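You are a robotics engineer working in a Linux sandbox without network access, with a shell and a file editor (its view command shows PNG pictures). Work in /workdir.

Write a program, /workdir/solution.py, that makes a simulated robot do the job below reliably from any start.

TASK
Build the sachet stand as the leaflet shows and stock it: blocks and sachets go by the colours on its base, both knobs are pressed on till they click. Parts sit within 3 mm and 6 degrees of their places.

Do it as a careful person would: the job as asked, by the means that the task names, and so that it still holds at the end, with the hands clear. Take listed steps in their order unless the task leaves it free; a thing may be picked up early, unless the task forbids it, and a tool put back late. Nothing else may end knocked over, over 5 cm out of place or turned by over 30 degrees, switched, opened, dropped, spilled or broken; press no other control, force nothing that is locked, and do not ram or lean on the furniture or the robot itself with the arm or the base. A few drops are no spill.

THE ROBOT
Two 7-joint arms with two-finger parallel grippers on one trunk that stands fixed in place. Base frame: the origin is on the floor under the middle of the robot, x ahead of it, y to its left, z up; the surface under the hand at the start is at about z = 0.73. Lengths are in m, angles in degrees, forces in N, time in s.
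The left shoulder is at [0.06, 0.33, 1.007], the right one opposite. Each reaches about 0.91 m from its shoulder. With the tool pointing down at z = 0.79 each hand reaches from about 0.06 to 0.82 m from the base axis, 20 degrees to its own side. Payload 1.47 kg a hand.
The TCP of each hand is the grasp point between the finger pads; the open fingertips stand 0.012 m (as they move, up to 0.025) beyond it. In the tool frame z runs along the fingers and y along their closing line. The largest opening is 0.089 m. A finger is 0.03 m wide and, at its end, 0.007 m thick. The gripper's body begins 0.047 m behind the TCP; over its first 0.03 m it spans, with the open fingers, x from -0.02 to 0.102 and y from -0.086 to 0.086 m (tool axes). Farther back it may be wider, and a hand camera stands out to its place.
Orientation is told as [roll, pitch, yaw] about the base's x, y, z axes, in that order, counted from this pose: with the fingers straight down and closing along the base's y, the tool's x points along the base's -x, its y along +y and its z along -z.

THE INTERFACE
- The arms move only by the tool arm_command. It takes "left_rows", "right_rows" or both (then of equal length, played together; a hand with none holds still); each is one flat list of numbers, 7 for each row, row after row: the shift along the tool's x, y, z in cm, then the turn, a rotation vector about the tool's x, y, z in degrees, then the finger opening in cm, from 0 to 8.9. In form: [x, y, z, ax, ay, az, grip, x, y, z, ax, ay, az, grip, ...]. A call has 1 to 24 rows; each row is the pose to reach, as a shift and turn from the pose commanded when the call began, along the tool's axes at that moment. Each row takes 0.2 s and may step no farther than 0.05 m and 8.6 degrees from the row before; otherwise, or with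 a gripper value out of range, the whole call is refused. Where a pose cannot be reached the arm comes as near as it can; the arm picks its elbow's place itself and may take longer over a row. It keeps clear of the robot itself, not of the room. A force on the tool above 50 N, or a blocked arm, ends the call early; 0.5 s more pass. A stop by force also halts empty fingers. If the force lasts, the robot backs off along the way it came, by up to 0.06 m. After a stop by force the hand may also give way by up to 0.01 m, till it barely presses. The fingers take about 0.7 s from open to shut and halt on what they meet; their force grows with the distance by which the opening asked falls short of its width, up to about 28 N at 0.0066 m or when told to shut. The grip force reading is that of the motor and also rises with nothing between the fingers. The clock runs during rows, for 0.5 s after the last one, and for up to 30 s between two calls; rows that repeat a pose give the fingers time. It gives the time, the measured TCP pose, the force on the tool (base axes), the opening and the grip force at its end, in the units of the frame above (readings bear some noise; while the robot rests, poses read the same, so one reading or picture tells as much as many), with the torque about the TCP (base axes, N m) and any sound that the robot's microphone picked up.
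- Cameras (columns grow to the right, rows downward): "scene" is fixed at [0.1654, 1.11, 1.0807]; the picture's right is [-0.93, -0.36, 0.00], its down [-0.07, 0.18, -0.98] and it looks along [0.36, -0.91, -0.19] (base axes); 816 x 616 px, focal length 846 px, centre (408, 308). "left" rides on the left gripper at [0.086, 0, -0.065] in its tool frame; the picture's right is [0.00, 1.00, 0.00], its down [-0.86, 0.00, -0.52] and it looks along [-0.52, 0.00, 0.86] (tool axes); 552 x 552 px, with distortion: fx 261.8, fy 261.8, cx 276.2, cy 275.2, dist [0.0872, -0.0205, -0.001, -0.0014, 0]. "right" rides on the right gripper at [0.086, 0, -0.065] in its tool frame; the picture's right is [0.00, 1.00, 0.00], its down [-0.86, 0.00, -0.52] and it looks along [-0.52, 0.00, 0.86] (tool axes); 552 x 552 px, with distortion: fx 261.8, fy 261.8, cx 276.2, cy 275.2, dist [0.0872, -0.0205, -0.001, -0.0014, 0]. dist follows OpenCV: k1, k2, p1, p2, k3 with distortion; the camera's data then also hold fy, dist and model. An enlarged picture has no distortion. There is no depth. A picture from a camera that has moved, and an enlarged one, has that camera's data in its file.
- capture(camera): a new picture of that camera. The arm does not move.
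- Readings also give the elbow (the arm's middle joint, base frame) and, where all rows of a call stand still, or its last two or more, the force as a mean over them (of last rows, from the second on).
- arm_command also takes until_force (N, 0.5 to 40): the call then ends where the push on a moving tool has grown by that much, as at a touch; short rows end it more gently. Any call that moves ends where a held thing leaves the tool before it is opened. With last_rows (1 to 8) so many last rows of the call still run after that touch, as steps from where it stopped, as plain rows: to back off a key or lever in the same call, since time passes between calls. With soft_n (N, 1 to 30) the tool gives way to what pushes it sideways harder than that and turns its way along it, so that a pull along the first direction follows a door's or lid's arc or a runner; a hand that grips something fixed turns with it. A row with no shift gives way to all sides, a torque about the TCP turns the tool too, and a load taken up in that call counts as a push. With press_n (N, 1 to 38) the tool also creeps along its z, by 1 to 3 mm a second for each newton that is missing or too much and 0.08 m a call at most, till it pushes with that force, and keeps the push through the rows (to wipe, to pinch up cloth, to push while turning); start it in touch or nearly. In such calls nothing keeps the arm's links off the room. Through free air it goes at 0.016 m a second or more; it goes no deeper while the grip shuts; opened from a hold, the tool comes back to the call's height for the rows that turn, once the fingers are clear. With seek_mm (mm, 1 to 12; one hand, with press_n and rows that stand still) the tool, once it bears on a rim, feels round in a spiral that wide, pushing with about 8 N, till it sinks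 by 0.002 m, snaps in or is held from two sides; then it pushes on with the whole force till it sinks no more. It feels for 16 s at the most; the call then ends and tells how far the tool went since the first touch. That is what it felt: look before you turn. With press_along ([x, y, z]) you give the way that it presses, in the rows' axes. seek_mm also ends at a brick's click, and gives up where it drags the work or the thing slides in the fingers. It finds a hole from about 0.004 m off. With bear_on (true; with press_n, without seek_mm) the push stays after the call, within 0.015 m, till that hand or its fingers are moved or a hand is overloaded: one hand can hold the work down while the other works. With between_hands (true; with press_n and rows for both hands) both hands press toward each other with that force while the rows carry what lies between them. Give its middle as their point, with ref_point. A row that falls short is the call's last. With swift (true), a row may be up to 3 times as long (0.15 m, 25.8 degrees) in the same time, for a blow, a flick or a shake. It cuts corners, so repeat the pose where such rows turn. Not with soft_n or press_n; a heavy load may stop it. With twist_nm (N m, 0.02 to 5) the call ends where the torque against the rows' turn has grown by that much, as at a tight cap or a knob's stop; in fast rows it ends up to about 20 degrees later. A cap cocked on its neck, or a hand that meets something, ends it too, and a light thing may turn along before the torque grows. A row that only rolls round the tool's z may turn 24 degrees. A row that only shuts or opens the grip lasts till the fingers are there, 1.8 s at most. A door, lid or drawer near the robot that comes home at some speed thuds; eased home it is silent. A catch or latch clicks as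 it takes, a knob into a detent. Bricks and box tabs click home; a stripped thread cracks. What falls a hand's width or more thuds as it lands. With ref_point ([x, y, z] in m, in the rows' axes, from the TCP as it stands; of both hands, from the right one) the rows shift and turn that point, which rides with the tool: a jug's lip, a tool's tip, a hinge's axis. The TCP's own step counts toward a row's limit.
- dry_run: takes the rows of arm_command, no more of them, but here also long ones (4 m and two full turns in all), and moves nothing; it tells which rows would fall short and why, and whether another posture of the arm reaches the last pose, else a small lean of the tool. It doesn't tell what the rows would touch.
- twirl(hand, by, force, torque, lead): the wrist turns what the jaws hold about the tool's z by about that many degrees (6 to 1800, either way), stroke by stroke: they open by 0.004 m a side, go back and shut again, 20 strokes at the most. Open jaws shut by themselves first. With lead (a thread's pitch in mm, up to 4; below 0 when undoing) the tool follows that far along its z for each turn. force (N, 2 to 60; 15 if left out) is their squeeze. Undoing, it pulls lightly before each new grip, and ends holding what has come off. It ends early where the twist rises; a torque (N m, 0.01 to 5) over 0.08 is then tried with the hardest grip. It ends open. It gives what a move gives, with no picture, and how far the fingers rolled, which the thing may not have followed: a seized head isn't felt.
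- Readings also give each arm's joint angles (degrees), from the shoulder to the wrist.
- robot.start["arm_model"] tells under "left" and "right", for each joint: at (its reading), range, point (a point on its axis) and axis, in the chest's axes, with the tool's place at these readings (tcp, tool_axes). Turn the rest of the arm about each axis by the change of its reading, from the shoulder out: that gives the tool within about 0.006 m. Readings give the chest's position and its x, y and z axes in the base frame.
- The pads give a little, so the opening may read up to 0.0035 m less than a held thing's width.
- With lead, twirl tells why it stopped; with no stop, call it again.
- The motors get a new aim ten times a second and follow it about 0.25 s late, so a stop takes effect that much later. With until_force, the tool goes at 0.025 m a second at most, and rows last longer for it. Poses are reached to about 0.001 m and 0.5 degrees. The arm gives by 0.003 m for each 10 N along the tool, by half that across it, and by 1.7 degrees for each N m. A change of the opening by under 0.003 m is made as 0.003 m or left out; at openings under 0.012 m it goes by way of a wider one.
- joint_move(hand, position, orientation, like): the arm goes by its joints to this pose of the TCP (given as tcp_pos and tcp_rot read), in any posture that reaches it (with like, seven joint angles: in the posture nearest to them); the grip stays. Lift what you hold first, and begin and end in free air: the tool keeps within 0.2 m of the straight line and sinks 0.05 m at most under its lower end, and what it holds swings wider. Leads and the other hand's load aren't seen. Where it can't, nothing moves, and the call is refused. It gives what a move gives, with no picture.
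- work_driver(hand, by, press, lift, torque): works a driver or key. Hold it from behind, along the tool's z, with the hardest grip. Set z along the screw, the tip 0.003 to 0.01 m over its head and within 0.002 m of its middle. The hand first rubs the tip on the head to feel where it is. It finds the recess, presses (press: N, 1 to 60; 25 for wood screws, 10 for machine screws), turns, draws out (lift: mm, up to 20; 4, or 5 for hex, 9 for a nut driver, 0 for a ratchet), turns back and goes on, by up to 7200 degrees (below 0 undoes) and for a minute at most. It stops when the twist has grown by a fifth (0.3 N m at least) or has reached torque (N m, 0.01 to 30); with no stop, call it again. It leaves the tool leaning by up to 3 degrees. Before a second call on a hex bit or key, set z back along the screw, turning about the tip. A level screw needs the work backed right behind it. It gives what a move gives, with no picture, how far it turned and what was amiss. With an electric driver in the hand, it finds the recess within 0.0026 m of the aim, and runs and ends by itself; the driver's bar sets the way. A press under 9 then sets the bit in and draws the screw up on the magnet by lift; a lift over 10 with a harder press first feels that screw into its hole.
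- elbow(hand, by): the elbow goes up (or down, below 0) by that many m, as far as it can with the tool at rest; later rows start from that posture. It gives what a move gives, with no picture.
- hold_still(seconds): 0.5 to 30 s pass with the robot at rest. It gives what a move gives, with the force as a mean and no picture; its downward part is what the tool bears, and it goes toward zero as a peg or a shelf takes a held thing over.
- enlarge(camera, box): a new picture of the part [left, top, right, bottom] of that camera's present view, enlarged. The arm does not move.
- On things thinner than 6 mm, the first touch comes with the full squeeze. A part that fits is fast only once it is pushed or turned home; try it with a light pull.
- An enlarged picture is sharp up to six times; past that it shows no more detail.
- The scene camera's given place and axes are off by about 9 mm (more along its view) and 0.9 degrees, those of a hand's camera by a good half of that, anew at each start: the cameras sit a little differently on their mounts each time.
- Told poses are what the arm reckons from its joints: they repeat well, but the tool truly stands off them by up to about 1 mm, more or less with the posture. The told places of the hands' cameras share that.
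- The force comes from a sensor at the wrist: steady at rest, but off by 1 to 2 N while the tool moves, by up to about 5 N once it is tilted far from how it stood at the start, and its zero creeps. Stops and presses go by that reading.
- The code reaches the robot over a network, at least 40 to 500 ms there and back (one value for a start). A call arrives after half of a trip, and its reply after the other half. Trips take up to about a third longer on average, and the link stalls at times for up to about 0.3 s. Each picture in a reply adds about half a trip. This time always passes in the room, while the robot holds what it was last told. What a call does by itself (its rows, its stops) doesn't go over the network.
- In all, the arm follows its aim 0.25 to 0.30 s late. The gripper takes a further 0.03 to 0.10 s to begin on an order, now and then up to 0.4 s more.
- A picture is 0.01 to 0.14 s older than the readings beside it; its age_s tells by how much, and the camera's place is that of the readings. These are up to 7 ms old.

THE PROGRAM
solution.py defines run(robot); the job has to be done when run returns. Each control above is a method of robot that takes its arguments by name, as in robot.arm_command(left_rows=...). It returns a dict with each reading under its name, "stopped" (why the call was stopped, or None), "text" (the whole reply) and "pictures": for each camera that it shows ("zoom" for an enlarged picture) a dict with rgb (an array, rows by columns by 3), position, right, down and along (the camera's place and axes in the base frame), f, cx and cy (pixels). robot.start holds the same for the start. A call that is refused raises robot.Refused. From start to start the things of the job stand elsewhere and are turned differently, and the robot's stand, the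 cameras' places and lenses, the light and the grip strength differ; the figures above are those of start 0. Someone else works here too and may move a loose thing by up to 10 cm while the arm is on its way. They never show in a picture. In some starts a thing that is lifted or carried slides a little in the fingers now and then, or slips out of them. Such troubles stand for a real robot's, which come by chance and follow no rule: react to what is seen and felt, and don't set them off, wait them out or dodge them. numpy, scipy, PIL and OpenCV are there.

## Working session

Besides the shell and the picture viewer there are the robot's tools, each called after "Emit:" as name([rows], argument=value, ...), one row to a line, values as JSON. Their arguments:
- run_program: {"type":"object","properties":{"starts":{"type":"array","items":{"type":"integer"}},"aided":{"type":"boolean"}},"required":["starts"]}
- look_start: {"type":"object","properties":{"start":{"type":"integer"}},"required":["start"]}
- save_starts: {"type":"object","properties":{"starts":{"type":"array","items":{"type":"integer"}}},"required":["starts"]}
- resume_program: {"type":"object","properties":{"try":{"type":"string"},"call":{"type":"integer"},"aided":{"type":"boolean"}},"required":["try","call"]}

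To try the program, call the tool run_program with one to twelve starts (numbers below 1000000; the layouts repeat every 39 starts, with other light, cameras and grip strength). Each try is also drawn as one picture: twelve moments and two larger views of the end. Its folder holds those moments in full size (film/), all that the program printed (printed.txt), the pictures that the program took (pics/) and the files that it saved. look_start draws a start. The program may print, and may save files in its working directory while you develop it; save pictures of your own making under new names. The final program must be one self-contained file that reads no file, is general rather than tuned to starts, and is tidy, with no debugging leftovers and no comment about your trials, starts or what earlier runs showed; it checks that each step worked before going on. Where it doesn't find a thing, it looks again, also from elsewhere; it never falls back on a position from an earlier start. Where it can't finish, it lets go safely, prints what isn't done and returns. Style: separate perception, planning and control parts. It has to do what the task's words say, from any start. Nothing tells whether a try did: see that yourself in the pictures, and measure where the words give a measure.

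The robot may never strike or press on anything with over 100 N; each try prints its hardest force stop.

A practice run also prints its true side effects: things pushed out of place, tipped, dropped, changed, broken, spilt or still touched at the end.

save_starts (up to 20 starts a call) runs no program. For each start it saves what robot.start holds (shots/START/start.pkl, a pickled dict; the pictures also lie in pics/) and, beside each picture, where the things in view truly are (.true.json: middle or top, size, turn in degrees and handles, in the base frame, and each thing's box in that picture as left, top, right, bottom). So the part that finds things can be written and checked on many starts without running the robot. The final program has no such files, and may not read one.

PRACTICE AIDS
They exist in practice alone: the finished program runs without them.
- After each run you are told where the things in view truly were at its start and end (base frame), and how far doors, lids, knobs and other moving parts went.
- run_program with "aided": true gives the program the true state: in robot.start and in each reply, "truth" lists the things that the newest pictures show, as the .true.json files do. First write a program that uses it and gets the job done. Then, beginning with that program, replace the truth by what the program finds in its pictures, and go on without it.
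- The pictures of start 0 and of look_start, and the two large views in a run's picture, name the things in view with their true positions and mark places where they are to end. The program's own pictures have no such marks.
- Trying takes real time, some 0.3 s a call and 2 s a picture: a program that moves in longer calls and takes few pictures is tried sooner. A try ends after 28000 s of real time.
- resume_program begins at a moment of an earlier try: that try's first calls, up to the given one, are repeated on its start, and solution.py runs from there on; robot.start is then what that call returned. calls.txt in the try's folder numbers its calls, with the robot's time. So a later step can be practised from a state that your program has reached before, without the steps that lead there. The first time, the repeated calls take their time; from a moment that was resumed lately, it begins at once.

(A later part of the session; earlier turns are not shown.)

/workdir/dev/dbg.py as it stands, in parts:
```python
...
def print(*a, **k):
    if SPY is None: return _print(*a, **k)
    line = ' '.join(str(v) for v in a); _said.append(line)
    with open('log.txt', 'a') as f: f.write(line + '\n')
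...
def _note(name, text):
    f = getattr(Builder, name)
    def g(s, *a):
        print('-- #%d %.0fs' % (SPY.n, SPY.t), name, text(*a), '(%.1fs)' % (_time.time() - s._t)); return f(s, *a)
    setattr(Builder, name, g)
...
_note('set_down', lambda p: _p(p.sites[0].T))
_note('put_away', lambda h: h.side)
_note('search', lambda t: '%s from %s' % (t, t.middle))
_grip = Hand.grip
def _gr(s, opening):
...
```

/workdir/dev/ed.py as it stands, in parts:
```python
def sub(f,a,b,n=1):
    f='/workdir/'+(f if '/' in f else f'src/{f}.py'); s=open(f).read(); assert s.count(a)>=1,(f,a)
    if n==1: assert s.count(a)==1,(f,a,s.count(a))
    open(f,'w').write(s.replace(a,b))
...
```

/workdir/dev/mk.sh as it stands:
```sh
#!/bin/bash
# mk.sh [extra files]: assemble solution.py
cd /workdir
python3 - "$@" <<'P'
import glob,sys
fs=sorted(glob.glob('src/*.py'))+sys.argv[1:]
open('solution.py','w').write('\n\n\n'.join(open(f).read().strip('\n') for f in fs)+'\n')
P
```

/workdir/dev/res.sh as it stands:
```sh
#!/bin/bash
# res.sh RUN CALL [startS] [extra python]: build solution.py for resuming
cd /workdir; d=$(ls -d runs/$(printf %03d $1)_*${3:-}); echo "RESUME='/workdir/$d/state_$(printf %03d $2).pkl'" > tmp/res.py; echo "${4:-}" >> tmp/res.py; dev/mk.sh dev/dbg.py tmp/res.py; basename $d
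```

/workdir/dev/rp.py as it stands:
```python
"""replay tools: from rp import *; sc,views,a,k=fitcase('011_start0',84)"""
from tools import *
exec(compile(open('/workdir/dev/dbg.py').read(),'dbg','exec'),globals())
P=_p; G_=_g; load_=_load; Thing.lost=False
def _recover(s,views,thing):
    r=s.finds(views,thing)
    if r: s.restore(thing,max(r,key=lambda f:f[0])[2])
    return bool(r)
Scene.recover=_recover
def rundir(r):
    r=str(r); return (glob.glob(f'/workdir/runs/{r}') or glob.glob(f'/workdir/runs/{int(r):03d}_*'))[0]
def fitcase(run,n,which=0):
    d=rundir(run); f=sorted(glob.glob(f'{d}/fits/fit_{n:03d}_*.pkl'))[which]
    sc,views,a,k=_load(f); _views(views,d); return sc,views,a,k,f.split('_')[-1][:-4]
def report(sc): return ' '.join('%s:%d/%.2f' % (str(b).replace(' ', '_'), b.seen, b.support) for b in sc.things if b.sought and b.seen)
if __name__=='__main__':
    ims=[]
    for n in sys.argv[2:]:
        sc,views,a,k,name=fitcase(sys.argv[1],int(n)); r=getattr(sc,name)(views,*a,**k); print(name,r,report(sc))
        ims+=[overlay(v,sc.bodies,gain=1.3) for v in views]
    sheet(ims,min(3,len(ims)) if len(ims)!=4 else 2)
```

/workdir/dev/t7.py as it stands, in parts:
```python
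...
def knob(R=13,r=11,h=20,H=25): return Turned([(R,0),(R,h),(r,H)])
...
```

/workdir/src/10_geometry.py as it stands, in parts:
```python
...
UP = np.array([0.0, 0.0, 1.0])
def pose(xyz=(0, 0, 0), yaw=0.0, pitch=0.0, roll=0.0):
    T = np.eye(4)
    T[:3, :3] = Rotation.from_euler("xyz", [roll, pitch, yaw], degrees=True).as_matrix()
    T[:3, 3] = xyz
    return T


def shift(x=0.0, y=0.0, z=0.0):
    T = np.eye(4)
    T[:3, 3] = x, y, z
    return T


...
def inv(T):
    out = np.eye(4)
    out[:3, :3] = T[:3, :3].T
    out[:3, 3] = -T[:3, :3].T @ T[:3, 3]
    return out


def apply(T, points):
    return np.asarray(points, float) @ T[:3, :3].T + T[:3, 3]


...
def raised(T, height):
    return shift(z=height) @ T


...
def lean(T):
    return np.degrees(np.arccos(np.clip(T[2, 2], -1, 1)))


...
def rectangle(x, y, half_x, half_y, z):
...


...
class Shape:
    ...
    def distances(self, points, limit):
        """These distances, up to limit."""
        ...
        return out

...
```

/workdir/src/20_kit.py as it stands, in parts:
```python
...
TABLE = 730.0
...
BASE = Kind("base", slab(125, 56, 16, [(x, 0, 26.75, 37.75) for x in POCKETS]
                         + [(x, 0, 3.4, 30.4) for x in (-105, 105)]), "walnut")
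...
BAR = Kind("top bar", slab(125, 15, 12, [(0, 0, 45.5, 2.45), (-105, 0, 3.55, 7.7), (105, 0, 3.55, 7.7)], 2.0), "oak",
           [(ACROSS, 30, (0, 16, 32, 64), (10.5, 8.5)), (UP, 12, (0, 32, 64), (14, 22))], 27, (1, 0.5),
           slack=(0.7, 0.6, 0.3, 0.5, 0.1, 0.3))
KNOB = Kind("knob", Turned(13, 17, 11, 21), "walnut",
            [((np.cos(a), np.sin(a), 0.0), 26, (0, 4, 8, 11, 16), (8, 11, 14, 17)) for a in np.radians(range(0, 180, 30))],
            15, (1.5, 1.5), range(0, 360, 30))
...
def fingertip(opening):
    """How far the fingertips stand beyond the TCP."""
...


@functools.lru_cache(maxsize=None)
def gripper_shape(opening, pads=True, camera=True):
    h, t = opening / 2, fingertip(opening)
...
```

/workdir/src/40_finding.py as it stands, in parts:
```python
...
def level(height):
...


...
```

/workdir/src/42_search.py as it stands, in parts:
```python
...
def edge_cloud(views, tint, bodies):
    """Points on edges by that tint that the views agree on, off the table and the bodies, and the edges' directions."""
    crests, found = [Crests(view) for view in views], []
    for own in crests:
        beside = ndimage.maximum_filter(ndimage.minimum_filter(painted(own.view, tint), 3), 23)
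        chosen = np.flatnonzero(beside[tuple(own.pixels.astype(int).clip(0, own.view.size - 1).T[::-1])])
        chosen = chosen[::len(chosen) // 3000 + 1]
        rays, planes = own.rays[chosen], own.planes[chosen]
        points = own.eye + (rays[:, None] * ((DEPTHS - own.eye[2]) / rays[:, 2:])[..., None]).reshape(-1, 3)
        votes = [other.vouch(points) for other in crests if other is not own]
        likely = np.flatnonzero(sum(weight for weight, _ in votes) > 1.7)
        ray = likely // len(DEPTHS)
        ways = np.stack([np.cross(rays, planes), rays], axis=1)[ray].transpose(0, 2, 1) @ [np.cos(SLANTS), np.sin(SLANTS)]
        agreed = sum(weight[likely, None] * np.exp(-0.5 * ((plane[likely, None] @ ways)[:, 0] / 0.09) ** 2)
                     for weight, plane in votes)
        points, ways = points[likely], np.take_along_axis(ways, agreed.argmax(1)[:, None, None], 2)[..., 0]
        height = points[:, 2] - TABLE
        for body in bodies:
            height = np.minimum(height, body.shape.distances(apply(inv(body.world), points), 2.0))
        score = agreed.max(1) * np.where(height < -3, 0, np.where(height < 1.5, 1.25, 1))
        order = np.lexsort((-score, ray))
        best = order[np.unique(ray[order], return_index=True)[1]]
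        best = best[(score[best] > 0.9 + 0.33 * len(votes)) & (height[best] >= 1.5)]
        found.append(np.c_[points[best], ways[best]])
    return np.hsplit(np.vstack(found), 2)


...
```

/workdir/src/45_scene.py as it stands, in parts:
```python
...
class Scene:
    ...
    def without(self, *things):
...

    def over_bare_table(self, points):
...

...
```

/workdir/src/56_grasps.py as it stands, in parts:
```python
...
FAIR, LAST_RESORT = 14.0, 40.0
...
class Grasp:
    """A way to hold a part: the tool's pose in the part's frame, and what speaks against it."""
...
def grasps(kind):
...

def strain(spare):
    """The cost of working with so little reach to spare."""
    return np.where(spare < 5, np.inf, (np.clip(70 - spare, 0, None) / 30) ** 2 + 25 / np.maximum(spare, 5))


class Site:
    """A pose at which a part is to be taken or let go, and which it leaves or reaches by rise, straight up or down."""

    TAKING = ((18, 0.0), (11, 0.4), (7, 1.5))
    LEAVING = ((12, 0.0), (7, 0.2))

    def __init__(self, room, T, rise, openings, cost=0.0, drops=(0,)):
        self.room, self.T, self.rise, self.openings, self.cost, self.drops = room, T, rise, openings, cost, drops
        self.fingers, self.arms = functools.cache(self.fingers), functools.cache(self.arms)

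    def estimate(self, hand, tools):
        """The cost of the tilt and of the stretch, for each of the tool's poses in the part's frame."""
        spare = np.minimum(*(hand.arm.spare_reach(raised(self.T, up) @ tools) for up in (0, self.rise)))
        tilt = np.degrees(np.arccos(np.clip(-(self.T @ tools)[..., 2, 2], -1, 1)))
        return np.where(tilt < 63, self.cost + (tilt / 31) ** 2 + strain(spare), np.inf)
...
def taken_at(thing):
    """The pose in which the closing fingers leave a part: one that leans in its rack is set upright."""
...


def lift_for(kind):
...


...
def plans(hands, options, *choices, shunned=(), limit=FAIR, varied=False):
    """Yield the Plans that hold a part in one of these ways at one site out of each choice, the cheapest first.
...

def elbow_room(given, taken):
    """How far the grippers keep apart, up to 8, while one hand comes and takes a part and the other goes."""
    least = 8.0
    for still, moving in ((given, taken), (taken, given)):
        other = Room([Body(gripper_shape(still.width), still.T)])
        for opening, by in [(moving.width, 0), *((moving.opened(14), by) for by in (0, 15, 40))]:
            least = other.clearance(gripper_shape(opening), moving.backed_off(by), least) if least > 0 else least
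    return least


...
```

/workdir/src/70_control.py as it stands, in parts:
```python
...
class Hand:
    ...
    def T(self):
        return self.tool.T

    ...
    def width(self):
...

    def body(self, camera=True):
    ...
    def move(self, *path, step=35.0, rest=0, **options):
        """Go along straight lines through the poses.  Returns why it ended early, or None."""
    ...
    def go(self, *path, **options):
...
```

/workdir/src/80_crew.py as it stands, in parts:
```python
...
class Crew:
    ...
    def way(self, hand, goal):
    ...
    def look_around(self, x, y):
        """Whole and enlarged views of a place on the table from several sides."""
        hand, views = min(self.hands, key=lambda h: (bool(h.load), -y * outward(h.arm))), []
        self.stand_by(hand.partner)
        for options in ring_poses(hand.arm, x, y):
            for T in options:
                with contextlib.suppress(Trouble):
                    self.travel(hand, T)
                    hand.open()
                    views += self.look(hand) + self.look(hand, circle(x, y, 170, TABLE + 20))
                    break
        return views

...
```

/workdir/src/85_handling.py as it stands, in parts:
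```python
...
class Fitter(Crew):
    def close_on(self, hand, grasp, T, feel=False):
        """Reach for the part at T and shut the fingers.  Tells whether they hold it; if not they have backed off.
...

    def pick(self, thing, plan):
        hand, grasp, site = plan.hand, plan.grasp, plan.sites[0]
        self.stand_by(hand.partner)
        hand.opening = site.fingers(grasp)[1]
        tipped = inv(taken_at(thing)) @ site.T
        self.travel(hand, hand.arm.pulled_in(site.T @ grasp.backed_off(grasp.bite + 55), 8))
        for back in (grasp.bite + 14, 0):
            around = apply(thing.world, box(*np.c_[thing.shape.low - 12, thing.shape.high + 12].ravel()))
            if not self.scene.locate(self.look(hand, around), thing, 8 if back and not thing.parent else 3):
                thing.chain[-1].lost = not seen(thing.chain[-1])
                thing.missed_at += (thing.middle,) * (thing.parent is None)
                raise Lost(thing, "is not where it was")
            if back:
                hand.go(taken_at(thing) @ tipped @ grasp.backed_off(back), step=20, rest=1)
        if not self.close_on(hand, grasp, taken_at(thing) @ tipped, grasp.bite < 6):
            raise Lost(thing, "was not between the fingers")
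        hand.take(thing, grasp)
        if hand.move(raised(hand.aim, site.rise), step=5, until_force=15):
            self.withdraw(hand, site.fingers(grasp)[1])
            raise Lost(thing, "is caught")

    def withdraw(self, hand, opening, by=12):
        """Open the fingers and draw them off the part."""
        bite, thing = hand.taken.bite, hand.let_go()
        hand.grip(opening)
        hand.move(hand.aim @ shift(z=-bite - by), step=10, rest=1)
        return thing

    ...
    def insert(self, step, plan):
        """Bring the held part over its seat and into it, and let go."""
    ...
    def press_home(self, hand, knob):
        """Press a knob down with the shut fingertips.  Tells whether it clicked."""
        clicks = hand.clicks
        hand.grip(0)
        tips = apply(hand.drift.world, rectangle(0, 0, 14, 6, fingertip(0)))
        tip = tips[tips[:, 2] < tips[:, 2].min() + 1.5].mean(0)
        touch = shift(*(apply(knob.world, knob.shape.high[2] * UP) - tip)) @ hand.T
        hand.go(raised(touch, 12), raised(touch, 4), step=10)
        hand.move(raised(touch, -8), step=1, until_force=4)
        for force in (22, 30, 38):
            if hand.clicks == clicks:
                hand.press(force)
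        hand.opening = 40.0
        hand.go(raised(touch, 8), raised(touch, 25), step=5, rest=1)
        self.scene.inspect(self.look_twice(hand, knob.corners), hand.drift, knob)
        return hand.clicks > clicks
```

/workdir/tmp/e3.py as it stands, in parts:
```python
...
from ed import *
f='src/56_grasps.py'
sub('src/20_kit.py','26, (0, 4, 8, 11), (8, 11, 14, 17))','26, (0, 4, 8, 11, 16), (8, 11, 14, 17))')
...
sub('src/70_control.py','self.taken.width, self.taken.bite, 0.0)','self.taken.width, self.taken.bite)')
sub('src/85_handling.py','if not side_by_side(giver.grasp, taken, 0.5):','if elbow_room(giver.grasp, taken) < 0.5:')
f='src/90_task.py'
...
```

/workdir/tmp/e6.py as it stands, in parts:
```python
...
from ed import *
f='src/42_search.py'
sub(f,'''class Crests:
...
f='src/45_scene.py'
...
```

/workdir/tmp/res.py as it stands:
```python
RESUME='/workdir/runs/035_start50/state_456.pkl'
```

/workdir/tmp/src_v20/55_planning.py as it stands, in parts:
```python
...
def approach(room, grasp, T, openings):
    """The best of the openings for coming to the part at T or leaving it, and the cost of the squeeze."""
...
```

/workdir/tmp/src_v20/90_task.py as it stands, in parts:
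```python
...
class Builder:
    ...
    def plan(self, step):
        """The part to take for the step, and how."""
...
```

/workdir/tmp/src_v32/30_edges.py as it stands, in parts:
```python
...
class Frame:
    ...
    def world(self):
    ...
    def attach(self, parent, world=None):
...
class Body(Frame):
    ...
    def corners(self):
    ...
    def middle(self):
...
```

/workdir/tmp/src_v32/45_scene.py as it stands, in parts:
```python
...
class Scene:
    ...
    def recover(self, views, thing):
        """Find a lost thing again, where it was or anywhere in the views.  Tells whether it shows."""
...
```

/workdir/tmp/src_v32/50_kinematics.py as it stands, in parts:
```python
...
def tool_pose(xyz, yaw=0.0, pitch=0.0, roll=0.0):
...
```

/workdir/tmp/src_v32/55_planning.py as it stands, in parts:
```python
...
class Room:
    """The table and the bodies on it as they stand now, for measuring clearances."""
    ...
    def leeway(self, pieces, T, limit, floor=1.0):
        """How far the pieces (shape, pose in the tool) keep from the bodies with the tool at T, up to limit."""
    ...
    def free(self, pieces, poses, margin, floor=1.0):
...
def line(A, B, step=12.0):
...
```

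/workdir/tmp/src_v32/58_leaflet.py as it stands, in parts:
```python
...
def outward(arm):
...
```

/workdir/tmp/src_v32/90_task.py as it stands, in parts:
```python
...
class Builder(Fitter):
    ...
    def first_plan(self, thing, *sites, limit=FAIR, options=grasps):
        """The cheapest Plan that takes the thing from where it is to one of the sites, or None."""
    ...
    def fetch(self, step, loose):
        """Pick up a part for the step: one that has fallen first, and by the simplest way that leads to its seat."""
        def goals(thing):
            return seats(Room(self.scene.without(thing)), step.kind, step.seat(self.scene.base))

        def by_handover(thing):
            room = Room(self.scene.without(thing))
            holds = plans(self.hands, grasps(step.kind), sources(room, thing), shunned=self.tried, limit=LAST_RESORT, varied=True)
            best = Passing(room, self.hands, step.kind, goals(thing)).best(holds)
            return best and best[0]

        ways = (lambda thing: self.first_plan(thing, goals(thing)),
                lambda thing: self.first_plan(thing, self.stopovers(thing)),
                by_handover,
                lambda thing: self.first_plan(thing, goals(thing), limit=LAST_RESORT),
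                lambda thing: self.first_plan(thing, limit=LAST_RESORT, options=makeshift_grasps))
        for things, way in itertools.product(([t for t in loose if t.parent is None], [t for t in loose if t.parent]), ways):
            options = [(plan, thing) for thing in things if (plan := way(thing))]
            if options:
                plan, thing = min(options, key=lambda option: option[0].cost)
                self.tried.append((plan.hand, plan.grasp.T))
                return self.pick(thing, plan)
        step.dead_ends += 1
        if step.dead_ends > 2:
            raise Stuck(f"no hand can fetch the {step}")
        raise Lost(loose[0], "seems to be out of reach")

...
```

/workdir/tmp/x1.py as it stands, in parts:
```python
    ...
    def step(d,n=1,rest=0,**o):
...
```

```bash
cd /workdir; cat src/00_head.py src/10_geometry.py
```

```text
"""Build the sachet stand as its leaflet shows, and stock it."""

import contextlib
import functools
import heapq
import itertools

import cv2
import numpy as np
from scipy import fft, ndimage
from scipy.spatial import ConvexHull
from scipy.spatial.transform import Rotation
# ----------------------------------------------------------------------------
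# Geometry.  Lengths are in millimetres, angles in degrees, poses are 4x4.
# ----------------------------------------------------------------------------

UP = np.array([0.0, 0.0, 1.0])


def pose(xyz=(0, 0, 0), yaw=0.0, pitch=0.0, roll=0.0):
    T = np.eye(4)
    T[:3, :3] = Rotation.from_euler("xyz", [roll, pitch, yaw], degrees=True).as_matrix()
    T[:3, 3] = xyz
    return T


def shift(x=0.0, y=0.0, z=0.0):
    T = np.eye(4)
    T[:3, 3] = x, y, z
    return T


def twist(v):
    """The pose made of a shift v[:3] and a rotation vector v[3:]."""
    T = shift(*v[:3])
    T[:3, :3] = cv2.Rodrigues(np.radians(np.asarray(v[3:], float)))[0]
    return T


def untwist(T):
    return np.r_[T[:3, 3], Rotation.from_matrix(T[:3, :3]).as_rotvec(degrees=True)]


def inv(T):
    out = np.eye(4)
    out[:3, :3] = T[:3, :3].T
    out[:3, 3] = -T[:3, :3].T @ T[:3, 3]
    return out


def apply(T, points):
    return np.asarray(points, float) @ T[:3, :3].T + T[:3, 3]


def gap(A, B):
    """Distance and angle between two poses."""
    v = untwist(inv(A) @ B)
    return np.linalg.norm(v[:3]), np.linalg.norm(v[3:])


def blend(A, B, s):
    return A @ twist(s * untwist(inv(A) @ B))


def raised(T, height):
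    return shift(z=height) @ T


def heading(T):
    return np.degrees(np.arctan2(T[1, 0], T[0, 0]))


def lean(T):
    return np.degrees(np.arccos(np.clip(T[2, 2], -1, 1)))


def upright(T, pivot):
    """The pose without its lean, turned about the point that high on the part."""
    return pose(apply(T, pivot * UP), heading(T)) @ shift(z=-pivot)


def wrap(angle, period=360.0):
    return (angle + period / 2) % period - period / 2


def unit(v):
    v = np.asarray(v, float)
    return v / np.maximum(np.linalg.norm(v, axis=-1, keepdims=True), 1e-12)


def box(x0, x1, y0, y1, z0, z1):
    return np.array(list(itertools.product((x0, x1), (y0, y1), (z0, z1))), float)


def loop(corners):
    corners = np.asarray(corners, float)
    return list(zip(corners, np.roll(corners, -1, axis=0)))


def rectangle(x, y, half_x, half_y, z):
    return np.array([(x + a * half_x, y + b * half_y, z) for a, b in ((1, 1), (-1, 1), (-1, -1), (1, -1))])


def circle(x, y, radius, z, n=20):
    a = np.arange(n) * 2 * np.pi / n
    return np.c_[x + radius * np.cos(a), y + radius * np.sin(a), np.full(n, z)]


def frustum_edges(top, bottom):
    return loop(top) + loop(bottom) + list(zip(top, bottom))


def sample(edges, step):
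    """Evenly spaced points on the edges, and the edges' directions there."""
    points, tangents = [np.zeros((0, 3))], [np.zeros((0, 3))]
    for a, b in edges:
        n = max(1, int(round(np.linalg.norm(b - a) / step)))
        points.append(a + (np.arange(n)[:, None] + 0.5) / n * (b - a))
        tangents.append(np.tile(unit(b - a), (n, 1)))
    return np.vstack(points), np.vstack(tangents)


def creases(hull):
    for k, (corners, beside) in enumerate(zip(hull.simplices, hull.neighbors)):
        for j in range(3):
            if beside[j] > k and hull.equations[k, :3] @ hull.equations[beside[j], :3] < 0.9999:
                yield hull.points[corners[j - 1]], hull.points[corners[j - 2]]


class Shape:
    """A rigid part: convex solids, which hide and collide; edges, which show in pictures; strokes of print, which may."""

    def __init__(self, solids, edges=(), step=3.0, strokes=()):
        hulls = [ConvexHull(np.asarray(s, float)) for s in solids]
        faces = [np.unique(h.equations.round(6), axis=0) for h in hulls]
        most = max(len(f) for f in faces)
        self.planes = np.array([f[np.arange(most) % len(f)] for f in faces])
        self.corners = np.vstack([h.points[h.vertices] for h in hulls])
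        self.low, self.high = self.corners.min(0), self.corners.max(0)
        self.middle, self.radius = (self.low + self.high) / 2, np.linalg.norm(self.high - self.low) / 2
        self.wire = np.vstack([self.corners, sample([e for h in hulls for e in creases(h)], 5.0)[0]])
        self.points, self.tangents = sample(edges, step)
        self.drawn = sample([*edges, *strokes], step)

    def outline(self, eye):
        """Edge points and their directions as seen from eye (all in the part's frame)."""
        return self.points, self.tangents

    def heights(self, points):
        return (points @ self.planes[..., :3].reshape(-1, 3).T).reshape(-1, *self.planes.shape[:2]) + self.planes[..., 3]

    def distance(self, points):
        """How far points lie outside the part (at least); negative inside."""
        return self.heights(points).max(2).min(1)

    def near(self, points, limit):
        return ((points > self.low - limit) & (points < self.high + limit)).all(1)

    def distances(self, points, limit):
        """These distances, up to limit."""
        out, near = np.full(len(points), limit), self.near(points, limit)
        out[near] = np.minimum(self.distance(points[near]), limit)
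        return out

    def nearest(self, points, limit):
        """The least of these distances, or limit if that is less."""
        near = self.near(points, limit)
        return min(limit, self.distance(points[near]).min()) if near.any() else limit

    def hides(self, points, eye, margin):
        """Which points the part, grown by margin, hides from eye."""
        off_line = np.linalg.norm(np.cross(unit(points - eye), self.middle - eye), axis=1)
        hidden = off_line < self.radius + 2 * abs(margin)
        a = self.heights(points[hidden]) - margin
        slope = self.heights(eye[None]) - margin - a
        t = -a / np.where(np.abs(slope) < 1e-9, 1e-9, slope)
        enter = np.where(slope <= -1e-9, t, 0.0).max(2).clip(0, None)
        leave = np.where(slope > -1e-9, t, 1.0).min(2).clip(None, 1)
        hidden[hidden] = (leave > enter).any(1)
        return hidden


class Turned(Shape):
    """A cylinder with a bevelled top; where its sides show depends on the eye."""

    def __init__(self, radius, shoulder, crown, height):
        rings = [(radius, 0), (radius, shoulder), (crown, height)]
        super().__init__([np.vstack([circle(0, 0, r, z, 24) for r, z in rings])],
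                         loop(circle(0, 0, radius, 0, 48)) + loop(circle(0, 0, crown, height, 48)))
        self.girth, self.levels = radius, np.linspace(1, shoulder - 1, 12)

    def outline(self, eye):
        towards = np.arctan2(eye[1], eye[0])
        aside = np.arccos(self.girth / max(np.hypot(*eye[:2]), self.girth))
        sides = [(self.girth * np.cos(a), self.girth * np.sin(a), z)
                 for a in (towards - aside, towards + aside) for z in self.levels]
        return np.vstack([self.points, sides]), np.vstack([self.tangents, np.tile(UP, (len(sides), 1))])


class Printed(Shape):
    """A pouch whose strokes of print show on the face that is turned to the eye."""

    def __init__(self, solids, edges, step, strokes):
        super().__init__(solids, edges, step, strokes)
        self.strokes = sample(strokes, step)

    def outline(self, eye):
        points, tangents = self.strokes
        rays = unit(eye - points)
        steepness = rays[:, 1] * np.sign(points[:, 1])
        facing = steepness > 0.35
        # Along the line of sight to the front of the solid, which is thicker than the pouch and would hide them.
        forward = points[facing] + rays[facing] * ((self.high[1] - np.abs(points[facing, 1])) / steepness[facing])[:, None]
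        return np.vstack([self.points, forward]), np.vstack([self.tangents, tangents[facing]])
```

```bash
cd /workdir; cat src/30_edges.py; cat dev/ed.py
```

```text
# ----------------------------------------------------------------------------
# Perception, part 1: cameras, and fitting the parts' edges to pictures.
# ----------------------------------------------------------------------------

FIXED = (0,) * 6


class Frame:
    """A pose within its parent.  A fit may move it from its prior by about its spread."""

    def __init__(self, T=None, parent=None, spread=FIXED):
        self.T, self.parent = np.eye(4) if T is None else T.copy(), parent
        self.loosen(spread)

    def loosen(self, spread):
        self.prior, self.spread = self.T.copy(), np.array(spread, float)

    @property
    def world(self):
        return self.T if self.parent is None else self.parent.world @ self.T

    @property
    def chain(self):
        return [self] + ([] if self.parent is None else self.parent.chain)

    def attach(self, parent, world=None):
        world = self.world if world is None else world
        self.T, self.parent = world.copy() if parent is None else inv(parent.world) @ world, parent


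class Body(Frame):
    """A shape at a pose.  A fit seeks its edges, unless it only stands in the way."""

    def __init__(self, shape, T, parent=None):
        super().__init__(T, parent)
        self.shape, self.sought = shape, False
        self.seen = self.matched = 0

    @property
    def support(self):
        return self.matched / max(self.seen, 1)

    @property
    def corners(self):
        return apply(self.world, self.shape.corners)

    @property
    def middle(self):
        return apply(self.world, self.shape.middle)


class View:
    """A picture and its camera: the told place, corrected for the mount and for the drift of the arm."""

    def __init__(self, picture, mount, drift=None):
        self.rgb = np.ascontiguousarray(picture["rgb"])
        self.size = np.array(self.rgb.shape[1::-1])
        self.focal = np.array([picture["f"], picture.get("fy", picture["f"])], float)
        self.centre = np.array([picture["cx"], picture["cy"]]) - 0.5
        self.dist = np.asarray(picture.get("dist", np.zeros(5)), float)
        camera = shift(*(1000 * np.asarray(picture["position"])))
        axes = np.array([picture["right"], picture["down"], picture["along"]]).T
        camera[:3, :3] = Rotation.from_matrix(axes).as_matrix()
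        self.told, self.mount, self.drift, self.screens = camera @ inv(CAMERA), mount, drift or Frame(), []
        self.tone = cv2.GaussianBlur(np.log(self.rgb.astype(np.float32) + 14), (0, 0), 0.8)
        self.grain = 1.5 * float(np.median(np.abs(np.diff(self.tone, axis=1)).mean(2))) + 0.001

    @property
    def tool(self):
        return self.told @ self.drift.T

    @property
    def T(self):
        return self.tool @ CAMERA @ self.mount.T

    def pixels(self, local):
        """Pixels of points given in the camera's frame; far outside the picture where they are out of sight."""
        n = local[..., :2] / np.maximum(local[..., 2:], 1.0)
        r2 = (n ** 2).sum(-1, keepdims=True)
        k1, k2, p1, p2, k3 = self.dist
        skew = 2 * n * (n @ [p2, p1])[..., None] + r2 * [p2, p1]
        bent = n * (1 + r2 * (k1 + r2 * (k2 + r2 * k3))) + skew
        return np.where(r2 < 3.5, bent, n * 10) * self.focal + self.centre

    def project(self, points):
        return self.pixels(apply(inv(self.T), points))

    def rays(self, pixels):
        K = np.array([[self.focal[0], 0, self.centre[0]], [0, self.focal[1], self.centre[1]], [0, 0, 1]])
        n = cv2.undistortPoints(np.asarray(pixels, float).reshape(-1, 1, 2), K, self.dist)[:, 0]
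        return np.c_[n, np.ones(len(n))] @ self.T[:3, :3].T

    def on_level(self, pixels, z):
        rays, eye = self.rays(pixels), self.T[:3, 3]
        return eye + rays * ((z - eye[2]) / rays[:, 2:])

    def inside(self, pixels, border=2):
        return ((pixels > border) & (pixels < self.size - 1 - border)).all(-1)

    def shows(self, points, bodies=()):
        """Which points are in the picture, hidden neither by the grippers nor by the bodies."""
        shown = self.inside(self.project(points))
        eye = self.T[:3, 3]
        for other in [*bodies, *self.screens]:
            back = inv(other.world)
            margin = -0.25 if other.sought else 1.0
            shown[shown] = ~other.shape.hides(apply(back, points[shown]), apply(back, eye), margin)
        return shown


def lookup(image, pixels):
    """Interpolated values of the image at an (a, b, 2) array of pixels."""
    return cv2.remap(image, pixels.astype(np.float32), None, cv2.INTER_LINEAR, borderMode=cv2.BORDER_REPLICATE)


class Trace:
    """The edge points of one body in one view, and the steps of tone found across them."""

    def __init__(self, view, body, points, tangents, reach):
        self.view, self.body = view, body
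        relative = inv(view.T) @ body.world
        local = apply(relative, points)
        pixels = view.pixels(local)
        along = view.pixels(apply(relative, points + 0.5 * tangents)) - pixels
        zoom = view.focal[0] / np.maximum(local[:, 2], 1.0)
        keep = np.linalg.norm(along, axis=1) > 0.12 * zoom
        self.points, self.origin, self.zoom = points[keep], pixels[keep], zoom[keep]
        self.count = len(self.points)
        if not self.count:
            return
        along = unit(along[keep])
        self.normals = np.c_[-along[:, 1], along[:, 0]]
        self.half = int(np.clip(reach * np.median(self.zoom), 3, 80)) + 3
        across = np.arange(-self.half - 1, self.half + 2)
        lines = self.origin[:, None] + across[:, None] * self.normals[:, None]
        tone = np.mean([lookup(view.tone, lines + s * along[:, None]) for s in (-3, -1.5, 0, 1.5, 3)], axis=0)
        slope = np.sqrt((((tone[:, 2:] - tone[:, :-2]) / 2) ** 2).mean(2)) * view.inside(lines[:, 1:-1], 1)
        left, middle, right = slope[:, :-2], slope[:, 1:-1], slope[:, 2:]
        peak = np.where((middle > left) & (middle >= right), middle, 0)
        best = np.argsort(-peak, axis=1)[:, :8]
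        left, middle, right, peak = (np.take_along_axis(a, best, 1) for a in (left, middle, right, peak))
        self.steps = best + 1 - self.half + (right - left) / np.maximum(4 * middle - 2 * left - 2 * right, 1e-9)
        near = ndimage.maximum_filter1d(slope, 9, axis=1)[:, 1:-1]
        contrast = (peak / np.maximum(np.take_along_axis(near, best, 1), 1e-9)) ** 0.7
        excess = np.clip(peak - 1.2 * view.grain, 0, None)
        self.strength = contrast * excess / (excess + 2.0 * view.grain + 0.004)

    def offsets(self):
        """Where the edge points now fall along their search lines, and how that changes with each frame."""
        view, camera = self.view, self.view.T
        local = apply(inv(camera) @ self.body.world, self.points)
        pixels = view.pixels(local)
        g = np.stack([((view.pixels(local + 0.01 * e) - pixels) * self.normals).sum(1) / 0.01
                      for e in np.eye(3)], axis=1)
        slopes = {}
        for frame, T, sign in [(view.mount, camera, -1), (view.drift, view.tool, -1),
                               *((frame, frame.world, 1) for frame in self.body.chain)]:
            back = inv(T) @ camera
            own = sign * g @ back[:3, :3].T
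            slopes[frame] = slopes.get(frame, 0) + np.c_[own, np.radians(np.cross(apply(back, local), own))]
        return ((pixels - self.origin) * self.normals).sum(1), slopes

    def match(self, offsets, width):
        """The way from each point to its most likely step of tone, in pixels, and the trust in that."""
        ways = self.steps - offsets[:, None]
        trust = self.strength * np.exp(-0.5 * (ways / self.width(width)[:, None]) ** 2)
        best = trust.argmax(1)[:, None]
        return np.take_along_axis(ways, best, 1)[:, 0], np.take_along_axis(trust, best, 1)[:, 0]

    def width(self, millimetres):
        return np.hypot(millimetres * self.zoom, 0.6)

    def scores(self, moves, width):
        """How well the edges would fit if the points were moved by each row of moves (pixels)."""
        line = np.arange(-2 * self.half, 2 * self.half + 1) / 2
        table = (self.strength[:, :, None] * np.exp(
            -0.5 * ((self.steps[:, :, None] - line) / self.width(width)[:, None, None]) ** 2)).max(1)
        table[:, [0, -1]] = 0
        index = np.clip(np.rint(2 * moves + 2 * self.half).astype(np.int32), 0, len(line) - 1)
        return table[np.arange(self.count), index].sum(1)


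def trace_all(views, bodies, reach, carrier=None):
    """The traces of the sought bodies, or only those that move with the frame carrier."""
    traces = []
    for view in views:
        sought = [b for b in bodies if b.sought and carrier in (None, view.drift, *b.chain)]
        if not sought:
            continue
        outlines = [b.shape.outline(apply(inv(b.world), view.T[:3, 3])) for b in sought]
        shown = view.shows(np.vstack([apply(b.world, o[0]) for b, o in zip(sought, outlines)]), bodies)
        parts = np.split(shown, np.cumsum([len(o[0]) for o in outlines])[:-1])
        traces += [Trace(view, b, o[0][keep], o[1][keep], reach)
                   for b, o, keep in zip(sought, outlines, parts) if keep.any()]
    return [t for t in traces if t.count]


def hunt(views, bodies, frame, spans, rounds=3, pull=0.01, draws=2500):
    """Search widely for the frame's pose, within spans (shifts and turns about its own axes)."""
    spans, back = np.array(spans, float), inv(frame.world)
    radius = max((np.linalg.norm(apply(back, b.corners), axis=1).mean() for b in bodies if frame in b.chain), default=0)
    size = max(spans[:3].max(), np.radians(spans[3:].max()) * radius)
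    traces = trace_all(views, bodies, 1.6 * size, frame)
    if not traces:
        return
    slopes = [t.offsets()[1][frame] for t in traces]
    random = np.random.default_rng(0)
    leaders, scale = np.zeros((1, 6)), 1.0
    for _ in range(rounds):
        tries = leaders[random.integers(len(leaders), size=draws)] + scale * spans * random.uniform(-1, 1, (draws, 6))
        tries = np.vstack([leaders, tries.clip(-spans, spans)])
        width = max(0.12 * scale * size, 0.25)
        score = sum(t.scores(tries @ s.T, width) for t, s in zip(traces, slopes))
        score = score * (1 - pull * ((tries / np.maximum(spans, 1e-9)) ** 2).sum(1))
        leaders = tries[np.argsort(-score)[:draws // 150]]
        scale *= 0.35
    frame.T = frame.T @ twist(leaders[0])


def hunt_from(views, bodies, frame, starts, spans):
    """Search from each of the starts and keep the best pose: the present one, unless another is clearly better."""
    results = []
    for k, T in enumerate([frame.T, *starts]):
        frame.T = T.copy()
        if k:
            hunt(views, bodies, frame, spans, 2)
        if not any(max(gap(frame.T, other)) < 0.7 for _, other in results):
            frame.prior = frame.T.copy()
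            results.append((refine(views, bodies, (0.6, 0.3), frame) * (1.0 if k else 1.04), frame.T))
    frame.T = max(results, key=lambda r: r[0])[1]
    frame.prior = frame.T.copy()


def refine(views, bodies, widths=(0.8, 0.4, 0.2), only=None):
    """Adjust the loose frames together, or only one, till the edges lie on the steps of tone.  Returns how well."""
    frames = [*(f for b in bodies if b.sought for f in b.chain), *(v.mount for v in views), *(v.drift for v in views)]
    frames = [f for f in dict.fromkeys(frames) if f.spread.any() and only in (None, f)]
    columns = {f: 6 * k + np.arange(6) for k, f in enumerate(frames)}
    stiffness = np.concatenate([1 / np.maximum(f.spread, 1e-4) ** 2 for f in frames] + [np.zeros(0)])
    for width in widths:
        traces = trace_all(views, bodies, 3 * width, only)
        for _ in range(3 if frames else 0):
            H = np.diag(stiffness)
            g = -stiffness * np.concatenate([untwist(inv(f.prior) @ f.T) for f in frames])
            for trace in traces:
                offsets, slopes = trace.offsets()
                ways, trust = trace.match(offsets, width)
                loose = [f for f in slopes if f in columns]
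                if loose:
                    J, index = np.hstack([slopes[f] for f in loose]), np.concatenate([columns[f] for f in loose])
                    weighted = J.T * (trust / (2 * trace.width(width)) ** 2)
                    H[np.ix_(index, index)] += weighted @ J
                    g[index] += weighted @ ways
            step = np.linalg.solve(H, g)
            for frame in frames:
                frame.T = frame.T @ twist(step[columns[frame]])
    for body in bodies:
        body.seen = body.matched = 0
    total = 0.0
    for trace in traces:
        trust = trace.match(trace.offsets()[0], 0.3)[1]
        trace.body.seen += trace.count
        trace.body.matched += int((trust > 0.2).sum())
        total += trust.sum()
    return total / (sum(t.count for t in traces) + 30)


def prepare(bodies, spreads):
    """Set up a fit: the frames in spreads are loose, and what rides on them shows its edges."""
    for frame in dict.fromkeys([*spreads, *(f for b in bodies for f in b.chain)]):
        frame.loosen(spreads.get(frame, FIXED))
    for body in bodies:
        body.sought = any(f in spreads for f in body.chain)
def sub(f,a,b,n=1):
    f='/workdir/'+(f if '/' in f else f'src/{f}.py'); s=open(f).read(); assert s.count(a)>=1,(f,a)
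    if n==1: assert s.count(a)==1,(f,a,s.count(a))
    open(f,'w').write(s.replace(a,b))
def between(f,a,b,new):
    """replace from a (inclusive) up to b (exclusive; None: to the end)"""
    f='/workdir/'+(f if '/' in f else f'src/{f}.py'); s=open(f).read(); assert s.count(a)==1,(f,a,s.count(a)); i=s.index(a); j=len(s) if b is None else s.index(b,i+1)
    open(f,'w').write(s[:i]+new+s[j:])
```

```bash
cd /workdir; cp -r src tmp/src_v36; cat > tmp/e.py <<'E'
import sys; sys.path.insert(0,'dev')
from ed import *
sub('42_search',"""            height = np.minimum(height, body.shape.distances(apply(inv(body.world), points), 2.0))
""","""            roughness = 1 if isinstance(body, Thing) else 8
            height = np.minimum(height, body.shape.distances(apply(inv(body.world), points), 2.0 * roughness) / roughness)
""")
sub('80_crew',"""        hand, views = min(self.hands, key=lambda h: (bool(h.load), -y * outward(h.arm))), []
""","""        hand, views = min(self.hands, key=lambda h: (bool(h.load), abs(h.berth[1, 3] - y))), []
""")
E
python3 tmp/e.py; cat py; ./py dev/cl.py 036_start50 475 497 517 537 597 555 2>&1 | cut -c1-200
```

```text
#!/bin/bash
cd /workdir; PYTHONPATH=/workdir/dev:$PYTHONPATH exec python3 "$@"
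5 views; cloud 1802 3.0s
False (462.5 -15.8 1123.8 | -14.2 130.1 55.8) [ 472.28   -1.73 1113.48] side_rail:929/0.43
     0 [ 472.   -2. 1113.]  -14.2 130.1 55.8) sup 0.00 seen 0 res 0.00 up 0.00 False
     -99 [443. 144. 735.]  -71.3 77.3 -64.2) sup 0.45 seen 993 res 0.95 up 0.00 False
     -119 [443. 157. 735.]  -70.7 76.6 -64.8) sup 0.43 seen 915 res 0.95 up 0.00 False
     -139 [443. 157. 736.]  65.5 -63.4 -76.1) sup 0.43 seen 929 res 0.93 up 0.00 False
     -187 [440. 140. 735.]  63.5 -65.5 -72.6) sup 0.41 seen 1077 res 0.95 up 0.00 False
5 views; cloud 1609 2.7s
False (462.5 -15.8 1123.8 | -14.2 130.1 55.8) [ 472.28   -1.73 1113.48] side_rail:1150/0.21
     0 [ 472.   -2. 1113.]  -14.2 130.1 55.8) sup 0.00 seen 0 res 0.00 up 0.00 False
     -272 [457. 146. 760.]  4.3 -4.1 -91.2) sup 0.35 seen 926 res 0.94 up 0.00 False
     -329 [457. 141. 763.]  10.9 -11.0 -90.6) sup 0.35 seen 1065 res 0.92 up 0.00 False
     -342 [457. 147. 760.]  -123.6 125.8 -5.8) sup 0.33 seen 986 res 0.94 up 0.00 False
     -365 [452.  87. 759.]  7.4 -7.4 -90.9) sup 0.36 seen 1277 res 0.91 up 0.00 False
5 views; cloud 1862 2.4s
True (624.8 -216.0 762.8 | -0.1 172.3 -51.6) [ 624.89 -227.01  746.07] side_rail:1055/0.35
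     389 [ 625. -227.  746.]  -0.1 172.3 -51.6) sup 0.69 seen 1017 res 0.97 up 0.00 True
     320 [ 625. -227.  746.]  0.4 -51.6 -172.4) sup 0.65 seen 1080 res 0.91 up 0.00 True
     126 [ 625. -229.  748.]  -24.6 -0.2 0.1) sup 0.54 seen 1468 res 0.90 up 0.00 False
     101 [ 625. -229.  748.]  155.4 0.1 0.3) sup 0.53 seen 1469 res 0.95 up 0.00 False
     0 [ 472.   -2. 1113.]  -14.2 130.1 55.8) sup 0.00 seen 0 res 0.00 up 0.00 False
5 views; cloud 1266 2.7s
False (462.5 -15.8 1123.8 | -14.2 130.1 55.8) [ 472.28   -1.73 1113.48] side_rail:887/0.10
     0 [ 472.   -2. 1113.]  -14.2 130.1 55.8) sup 0.00 seen 0 res 0.00 up 0.00 False
     -576 [594. 249. 744.]  -0.2 137.1 116.4) sup 0.22 seen 1014 res 0.97 up 0.00 False
     -661 [444. 227. 737.]  51.0 -50.7 -80.7) sup 0.27 seen 1467 res 0.94 up 0.00 False
     -701 [595. 249. 745.]  0.1 117.3 -136.3) sup 0.10 seen 887 res 0.97 up 0.00 False
     -710 [444. 241. 738.]  51.5 -50.7 -80.8) sup 0.25 seen 1442 res 0.93 up 0.00 False
5 views; cloud 1548 2.5s
True (689.4 121.1 733.0 | -67.3 72.2 -72.2) [709.35 119.74 733.  ] side_rail:1176/0.59
     827 [709. 120. 733.]  -65.9 70.5 -73.3) sup 0.87 seen 1125 res 0.98 up 0.00 True
     747 [710. 120. 736.]  68.1 65.6 66.7) sup 0.80 seen 1225 res 0.99 up 0.00 True
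     536 [710. 126. 733.]  69.9 65.3 67.0) sup 0.72 seen 1238 res 0.98 up 0.00 True
     533 [710. 125. 733.]  -72.3 -67.3 65.7) sup 0.71 seen 1251 res 0.98 up 0.00 True
     482 [710. 120. 735.]  -73.5 -67.6 66.3) sup 0.70 seen 1228 res 0.98 up 0.00 True
5 views; cloud 1241 2.8s
True (689.8 120.8 732.9 | 67.5 63.1 68.4) [709.73 119.5  734.57] side_rail:1267/0.63
     566 [710. 119. 735.]  67.5 63.1 68.4) sup 0.75 seen 1146 res 0.98 up 0.00 True
     551 [709. 116. 739.]  -72.7 76.2 -70.1) sup 0.73 seen 1207 res 0.96 up 0.00 True
     485 [709. 120. 739.]  -70.9 76.6 -69.1) sup 0.73 seen 1071 res 0.96 up 0.00 True
     433 [709. 121. 740.]  77.7 73.3 61.3) sup 0.67 seen 1263 res 0.96 up 0.00 True
     428 [709. 116. 739.]  62.5 -67.7 -74.8) sup 0.68 seen 1186 res 0.93 up 0.00 True
```

```bash
cd /workdir; cat > tmp/e.py <<'E'
import sys; sys.path.insert(0,'dev')
from ed import *
sub('20_kit','''@functools.lru_cache(maxsize=None)
def gripper_shape(''','''def lowest_tip(tool):
    """The point with which the shut fingertips would first touch something level."""
    tips = apply(tool, rectangle(0, 0, 14, 6, fingertip(0)))
    return tips[tips[:, 2] < tips[:, 2].min() + 1.5].mean(0)


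@functools.lru_cache(maxsize=None)
def gripper_shape(''')
sub('85_handling','''        tips = apply(hand.drift.world, rectangle(0, 0, 14, 6, fingertip(0)))
        tip = tips[tips[:, 2] < tips[:, 2].min() + 1.5].mean(0)
        touch = shift(*(apply(knob.world, knob.shape.high[2] * UP) - tip)) @ hand.T
''','''        touch = shift(*(apply(knob.world, knob.shape.high[2] * UP) - lowest_tip(hand.drift.world))) @ hand.T
''')
sub('56_grasps','''def strain(spare):''','''def touches(thing):
    """Ways to hold the shut fingertips just over the middle of a lying part, as Grasps of no width."""
    top = np.r_[thing.middle[:2], thing.corners[:, 2].max() + 4]
    tools = [tool_pose((0, 0, 0), yaw, pitch) for yaw in range(0, 360, 15) for pitch in range(-45, 46, 15)]
    return [Grasp(thing.kind, inv(thing.world) @ shift(*(top - lowest_tip(T))) @ T, 0, 0) for T in tools]


def strain(spare):''')
sub('56_grasps','''    LEAVING = ((12, 0.0), (7, 0.2))
''','''    LEAVING = ((12, 0.0), (7, 0.2))
    TOUCHING = ((0, 0.0),)
''')
sub('56_grasps','''def elbow_room(given, taken):''','''def slides(scene, room, thing):
    """The poses to which a part on the table can slide without pushing anything, the roomiest and nearest first."""
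    pieces, found = [(thing.shape, np.eye(4))], []
    least = room.leeway(pieces, thing.world, 3.0, -5.0) - 1
    for length, yaw in itertools.product((15, 30, 60, 100), range(0, 360, 30)):
        path = line(thing.world, pose(yaw=yaw) @ shift(length) @ pose(yaw=-yaw) @ thing.world, 5)
        if room.free(pieces, path, least, -5.0) and scene.over_bare_table(apply(path[-1], thing.shape.corners)):
            found.append((length / 10 + path[-1][0, 3] / 20 - room.leeway(pieces, path[-1], 25.0, -5.0), path[-1]))
    return [T for _, T in sorted(found, key=lambda f: f[0])]


def drag_plan(scene, hands, thing):
    """A Plan to slide a part that no fingers can get around to where they can, or None."""
    room = Room(scene.without(thing))

    def can_take(T):
        return next(plans(hands, grasps(thing.kind), [Site(room, T, lift_for(thing.kind), Site.TAKING)]), None)

    if thing.parent or thing.corners[:, 2].min() > TABLE + 3 or can_take(thing.world):
        return None
    ends = [Site(room, T, 20, Site.TOUCHING) for T in itertools.islice(filter(can_take, slides(scene, room, thing)[:12]), 3)]
    return next(plans(hands, touches(thing), [Site(room, thing.world, 20, Site.TOUCHING)], ends, limit=LAST_RESORT), None)


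def elbow_room(given, taken):''')
sub('85_handling','''    def pick(self, thing, plan):
        hand, grasp, site = plan.hand, plan.grasp, plan.sites[0]
''','''    def approach(self, thing, plan):
        """Bring the fingers up to a part, looking at it on the way.  Returns the pose in which to take it."""
        hand, grasp, site = plan.hand, plan.grasp, plan.sites[0]
''')
sub('85_handling','''        if not self.close_on(hand, grasp, taken_at(thing) @ tipped, grasp.bite < 6):
''','''        return taken_at(thing) @ tipped

    def pick(self, thing, plan):
        hand, grasp, site = plan.hand, plan.grasp, plan.sites[0]
        if not self.close_on(hand, grasp, self.approach(thing, plan), grasp.bite < 6):
''')
sub('85_handling','''    def withdraw(self, hand, opening, by=12):''','''    def drag(self, thing, plan):
        """Press on a lying part with the shut fingertips and slide it; it is sought anew afterwards."""
        hand, (start, end) = plan.hand, plan.sites
        touch, slide = self.approach(thing, plan) @ plan.grasp.T, end.T @ inv(start.T)
        hand.move(touch, raised(touch, TABLE - thing.corners[:, 2].max() - 4), step=1.5, until_force=4)
        hand.move(raised(hand.aim, -2), step=1, rest=1)
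        hand.move(slide @ hand.aim, step=5, until_force=12)
        thing.attach(None, slide @ thing.world)
        thing.lost = True
        hand.go(raised(hand.aim, 20), step=10)

    def withdraw(self, hand, opening, by=12):''')
sub('90_task','''                lambda thing: self.first_plan(thing, limit=LAST_RESORT, options=makeshift_grasps))
''','''                lambda thing: len(self.tried) < 6 and drag_plan(self.scene, self.hands, thing),
                lambda thing: self.first_plan(thing, limit=LAST_RESORT, options=makeshift_grasps))
''')
sub('90_task','''                return self.pick(thing, plan)
        step.dead_ends''','''                return self.pick(thing, plan) if plan.grasp.width else self.drag(thing, plan)
        step.dead_ends''')
sub('dev/dbg.py',"_note('put_away', lambda h: h.side)\n","_note('put_away', lambda h: h.side)\n_note('drag', lambda t, p: '%s %s tilt %d by %s cost %.1f' % (t, p.hand.side, round(180 - lean(p.sites[0].T @ p.grasp.T)), p.sites[1].T[:3, 3] - p.sites[0].T[:3, 3], p.cost))\n")
E
python3 tmp/e.py; cat > dev/t34.py <<'E'
from rp import *
sc,views,a,k,name=fitcase('036_start50',597); th=a[0]
sc.recover(views,th); print(P(th.world), th.middle)
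b=load_('runs/036_start50/state_456.pkl'); b.scene=sc
room=Room(sc.without(th))
t=time.time(); S=slides(sc,room,th); print(len(S),[(T[:3,3]-th.world[:3,3]).round().tolist() for T in S[:12]],time.time()-t)
t=time.time(); p=drag_plan(sc,b.hands,th); print(time.time()-t)
if p: print(p.hand.side,p.cost,P(p.sites[0].T@p.grasp.T), p.sites[1].T[:3,3]-p.sites[0].T[:3,3])
print([(str(t),t.middle.round()) for t in sc.things if t.kind in (KNOB,BASE,BAR)])
E
./py dev/t34.py
```

```text
(689.4 121.1 733.0 | -67.3 72.2 -72.2) [709.35 119.74 733.  ]
16 [[26.0, -15.0, 0.0], [15.0, -26.0, 0.0], [15.0, -0.0, 0.0], [30.0, 0.0, 0.0], [13.0, -8.0, 0.0], [13.0, 8.0, 0.0], [8.0, -13.0, 0.0], [26.0, 15.0, 0.0], [8.0, 13.0, 0.0], [30.0, -52.0, 0.0], [0.0, -15.0, 0.0], [0.0, -30.0, 0.0]] 0.042221784591674805
1.0167536735534668
left 5.267681612601561 (709.3 119.7 764.4 | -180.0 0.0 -0.0) [25.98 15.    0.  ]
[('base', array([631., 105., 738.])), ('top bar', array([440., 102., 736.])), ('knob', array([787., 107., 740.])), ('knob', array([500.,  50., 740.]))]
```

```bash
cd /workdir; dev/res.sh 35 456 start50 "LAST=12"
```

```text
035_start50
```

Emit:
resume_program(try="035_start50", call=456)

```text
start 50: the program ran to its end; ended at 1163 s after 191 calls; force stops 0; side effects: none; picture: runs/037_start50/film.png
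truly, at the start (base frame, m): stand base middle [0.626, 0.105, 0.738], turned -95.0 degrees; end board middle [0.527, 0.322, 0.816], turned 0.0 degrees; side rail middle [0.595, 0.398, 0.755], turned 0.0 degrees; end board middle [0.663, 0.322, 0.816], turned 0.0 degrees; side rail middle [0.595, 0.36, 0.755], turned 0.0 degrees; top bar middle [0.44, 0.102, 0.736], turned -91.0 degrees; drinks sign middle [0.595, 0.284, 0.758], turned 0.0 degrees; sachet block middle [0.7, -0.086, 0.748], turned -85.0 degrees; lime sachet middle [0.58, -0.185, 0.775], turned -90.0 degrees; lime sachet middle [0.682, -0.185, 0.775], turned -90.0 degrees; sachet block middle [0.444, -0.097, 0.748], turned 63.0 degrees; cherry sachet middle [0.509, -0.185, 0.775], turned -90.0 degrees; cherry sachet middle [0.611, -0.185, 0.775], turned -90.0 degrees; sachet block middle [0.559, -0.07, 0.748], turned 0.0 degrees; plum sachet middle [0.543, -0.185, 0.775], turned -90.0 degrees; plum sachet middle [0.645, -0.185, 0.775], turned -90.0 degrees
truly, at the end (base frame, m): stand base middle [0.631, 0.103, 0.738], turned -93.0 degrees; end board middle [0.625, 0.002, 0.817], turned -3.0 degrees; side rail middle [0.673, 0.102, 0.766], turned 87.0 degrees; end board middle [0.636, 0.212, 0.817], turned -3.0 degrees; side rail middle [0.589, 0.107, 0.766], turned -93.0 degrees; top bar middle [0.44, 0.102, 0.736], turned -91.0 degrees; drinks sign middle [0.595, 0.284, 0.758], turned 0.0 degrees; sachet block middle [0.634, 0.169, 0.759], turned -3.0 degrees; lime sachet middle [0.633, 0.155, 0.786], turned 177.0 degrees; lime sachet middle [0.635, 0.183, 0.786], turned 177.0 degrees; sachet block middle [0.631, 0.104, 0.759], turned 177.0 degrees; cherry sachet middle [0.632, 0.089,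 0.786], turned 177.0 degrees; cherry sachet middle [0.633, 0.116, 0.786], turned 177.0 degrees; sachet block middle [0.627, 0.038, 0.759], turned -3.0 degrees; plum sachet middle [0.625, 0.024, 0.786], turned 177.0 degrees; plum sachet middle [0.627, 0.052, 0.786], turned 176.0 degrees
the side rail slipped out of the fingers; the left hand did not get hold of the side rail; <run_path>.Stuck: enough; END calls 647 sim 1162.1 real 237 waiting 172 | fitted 1
```

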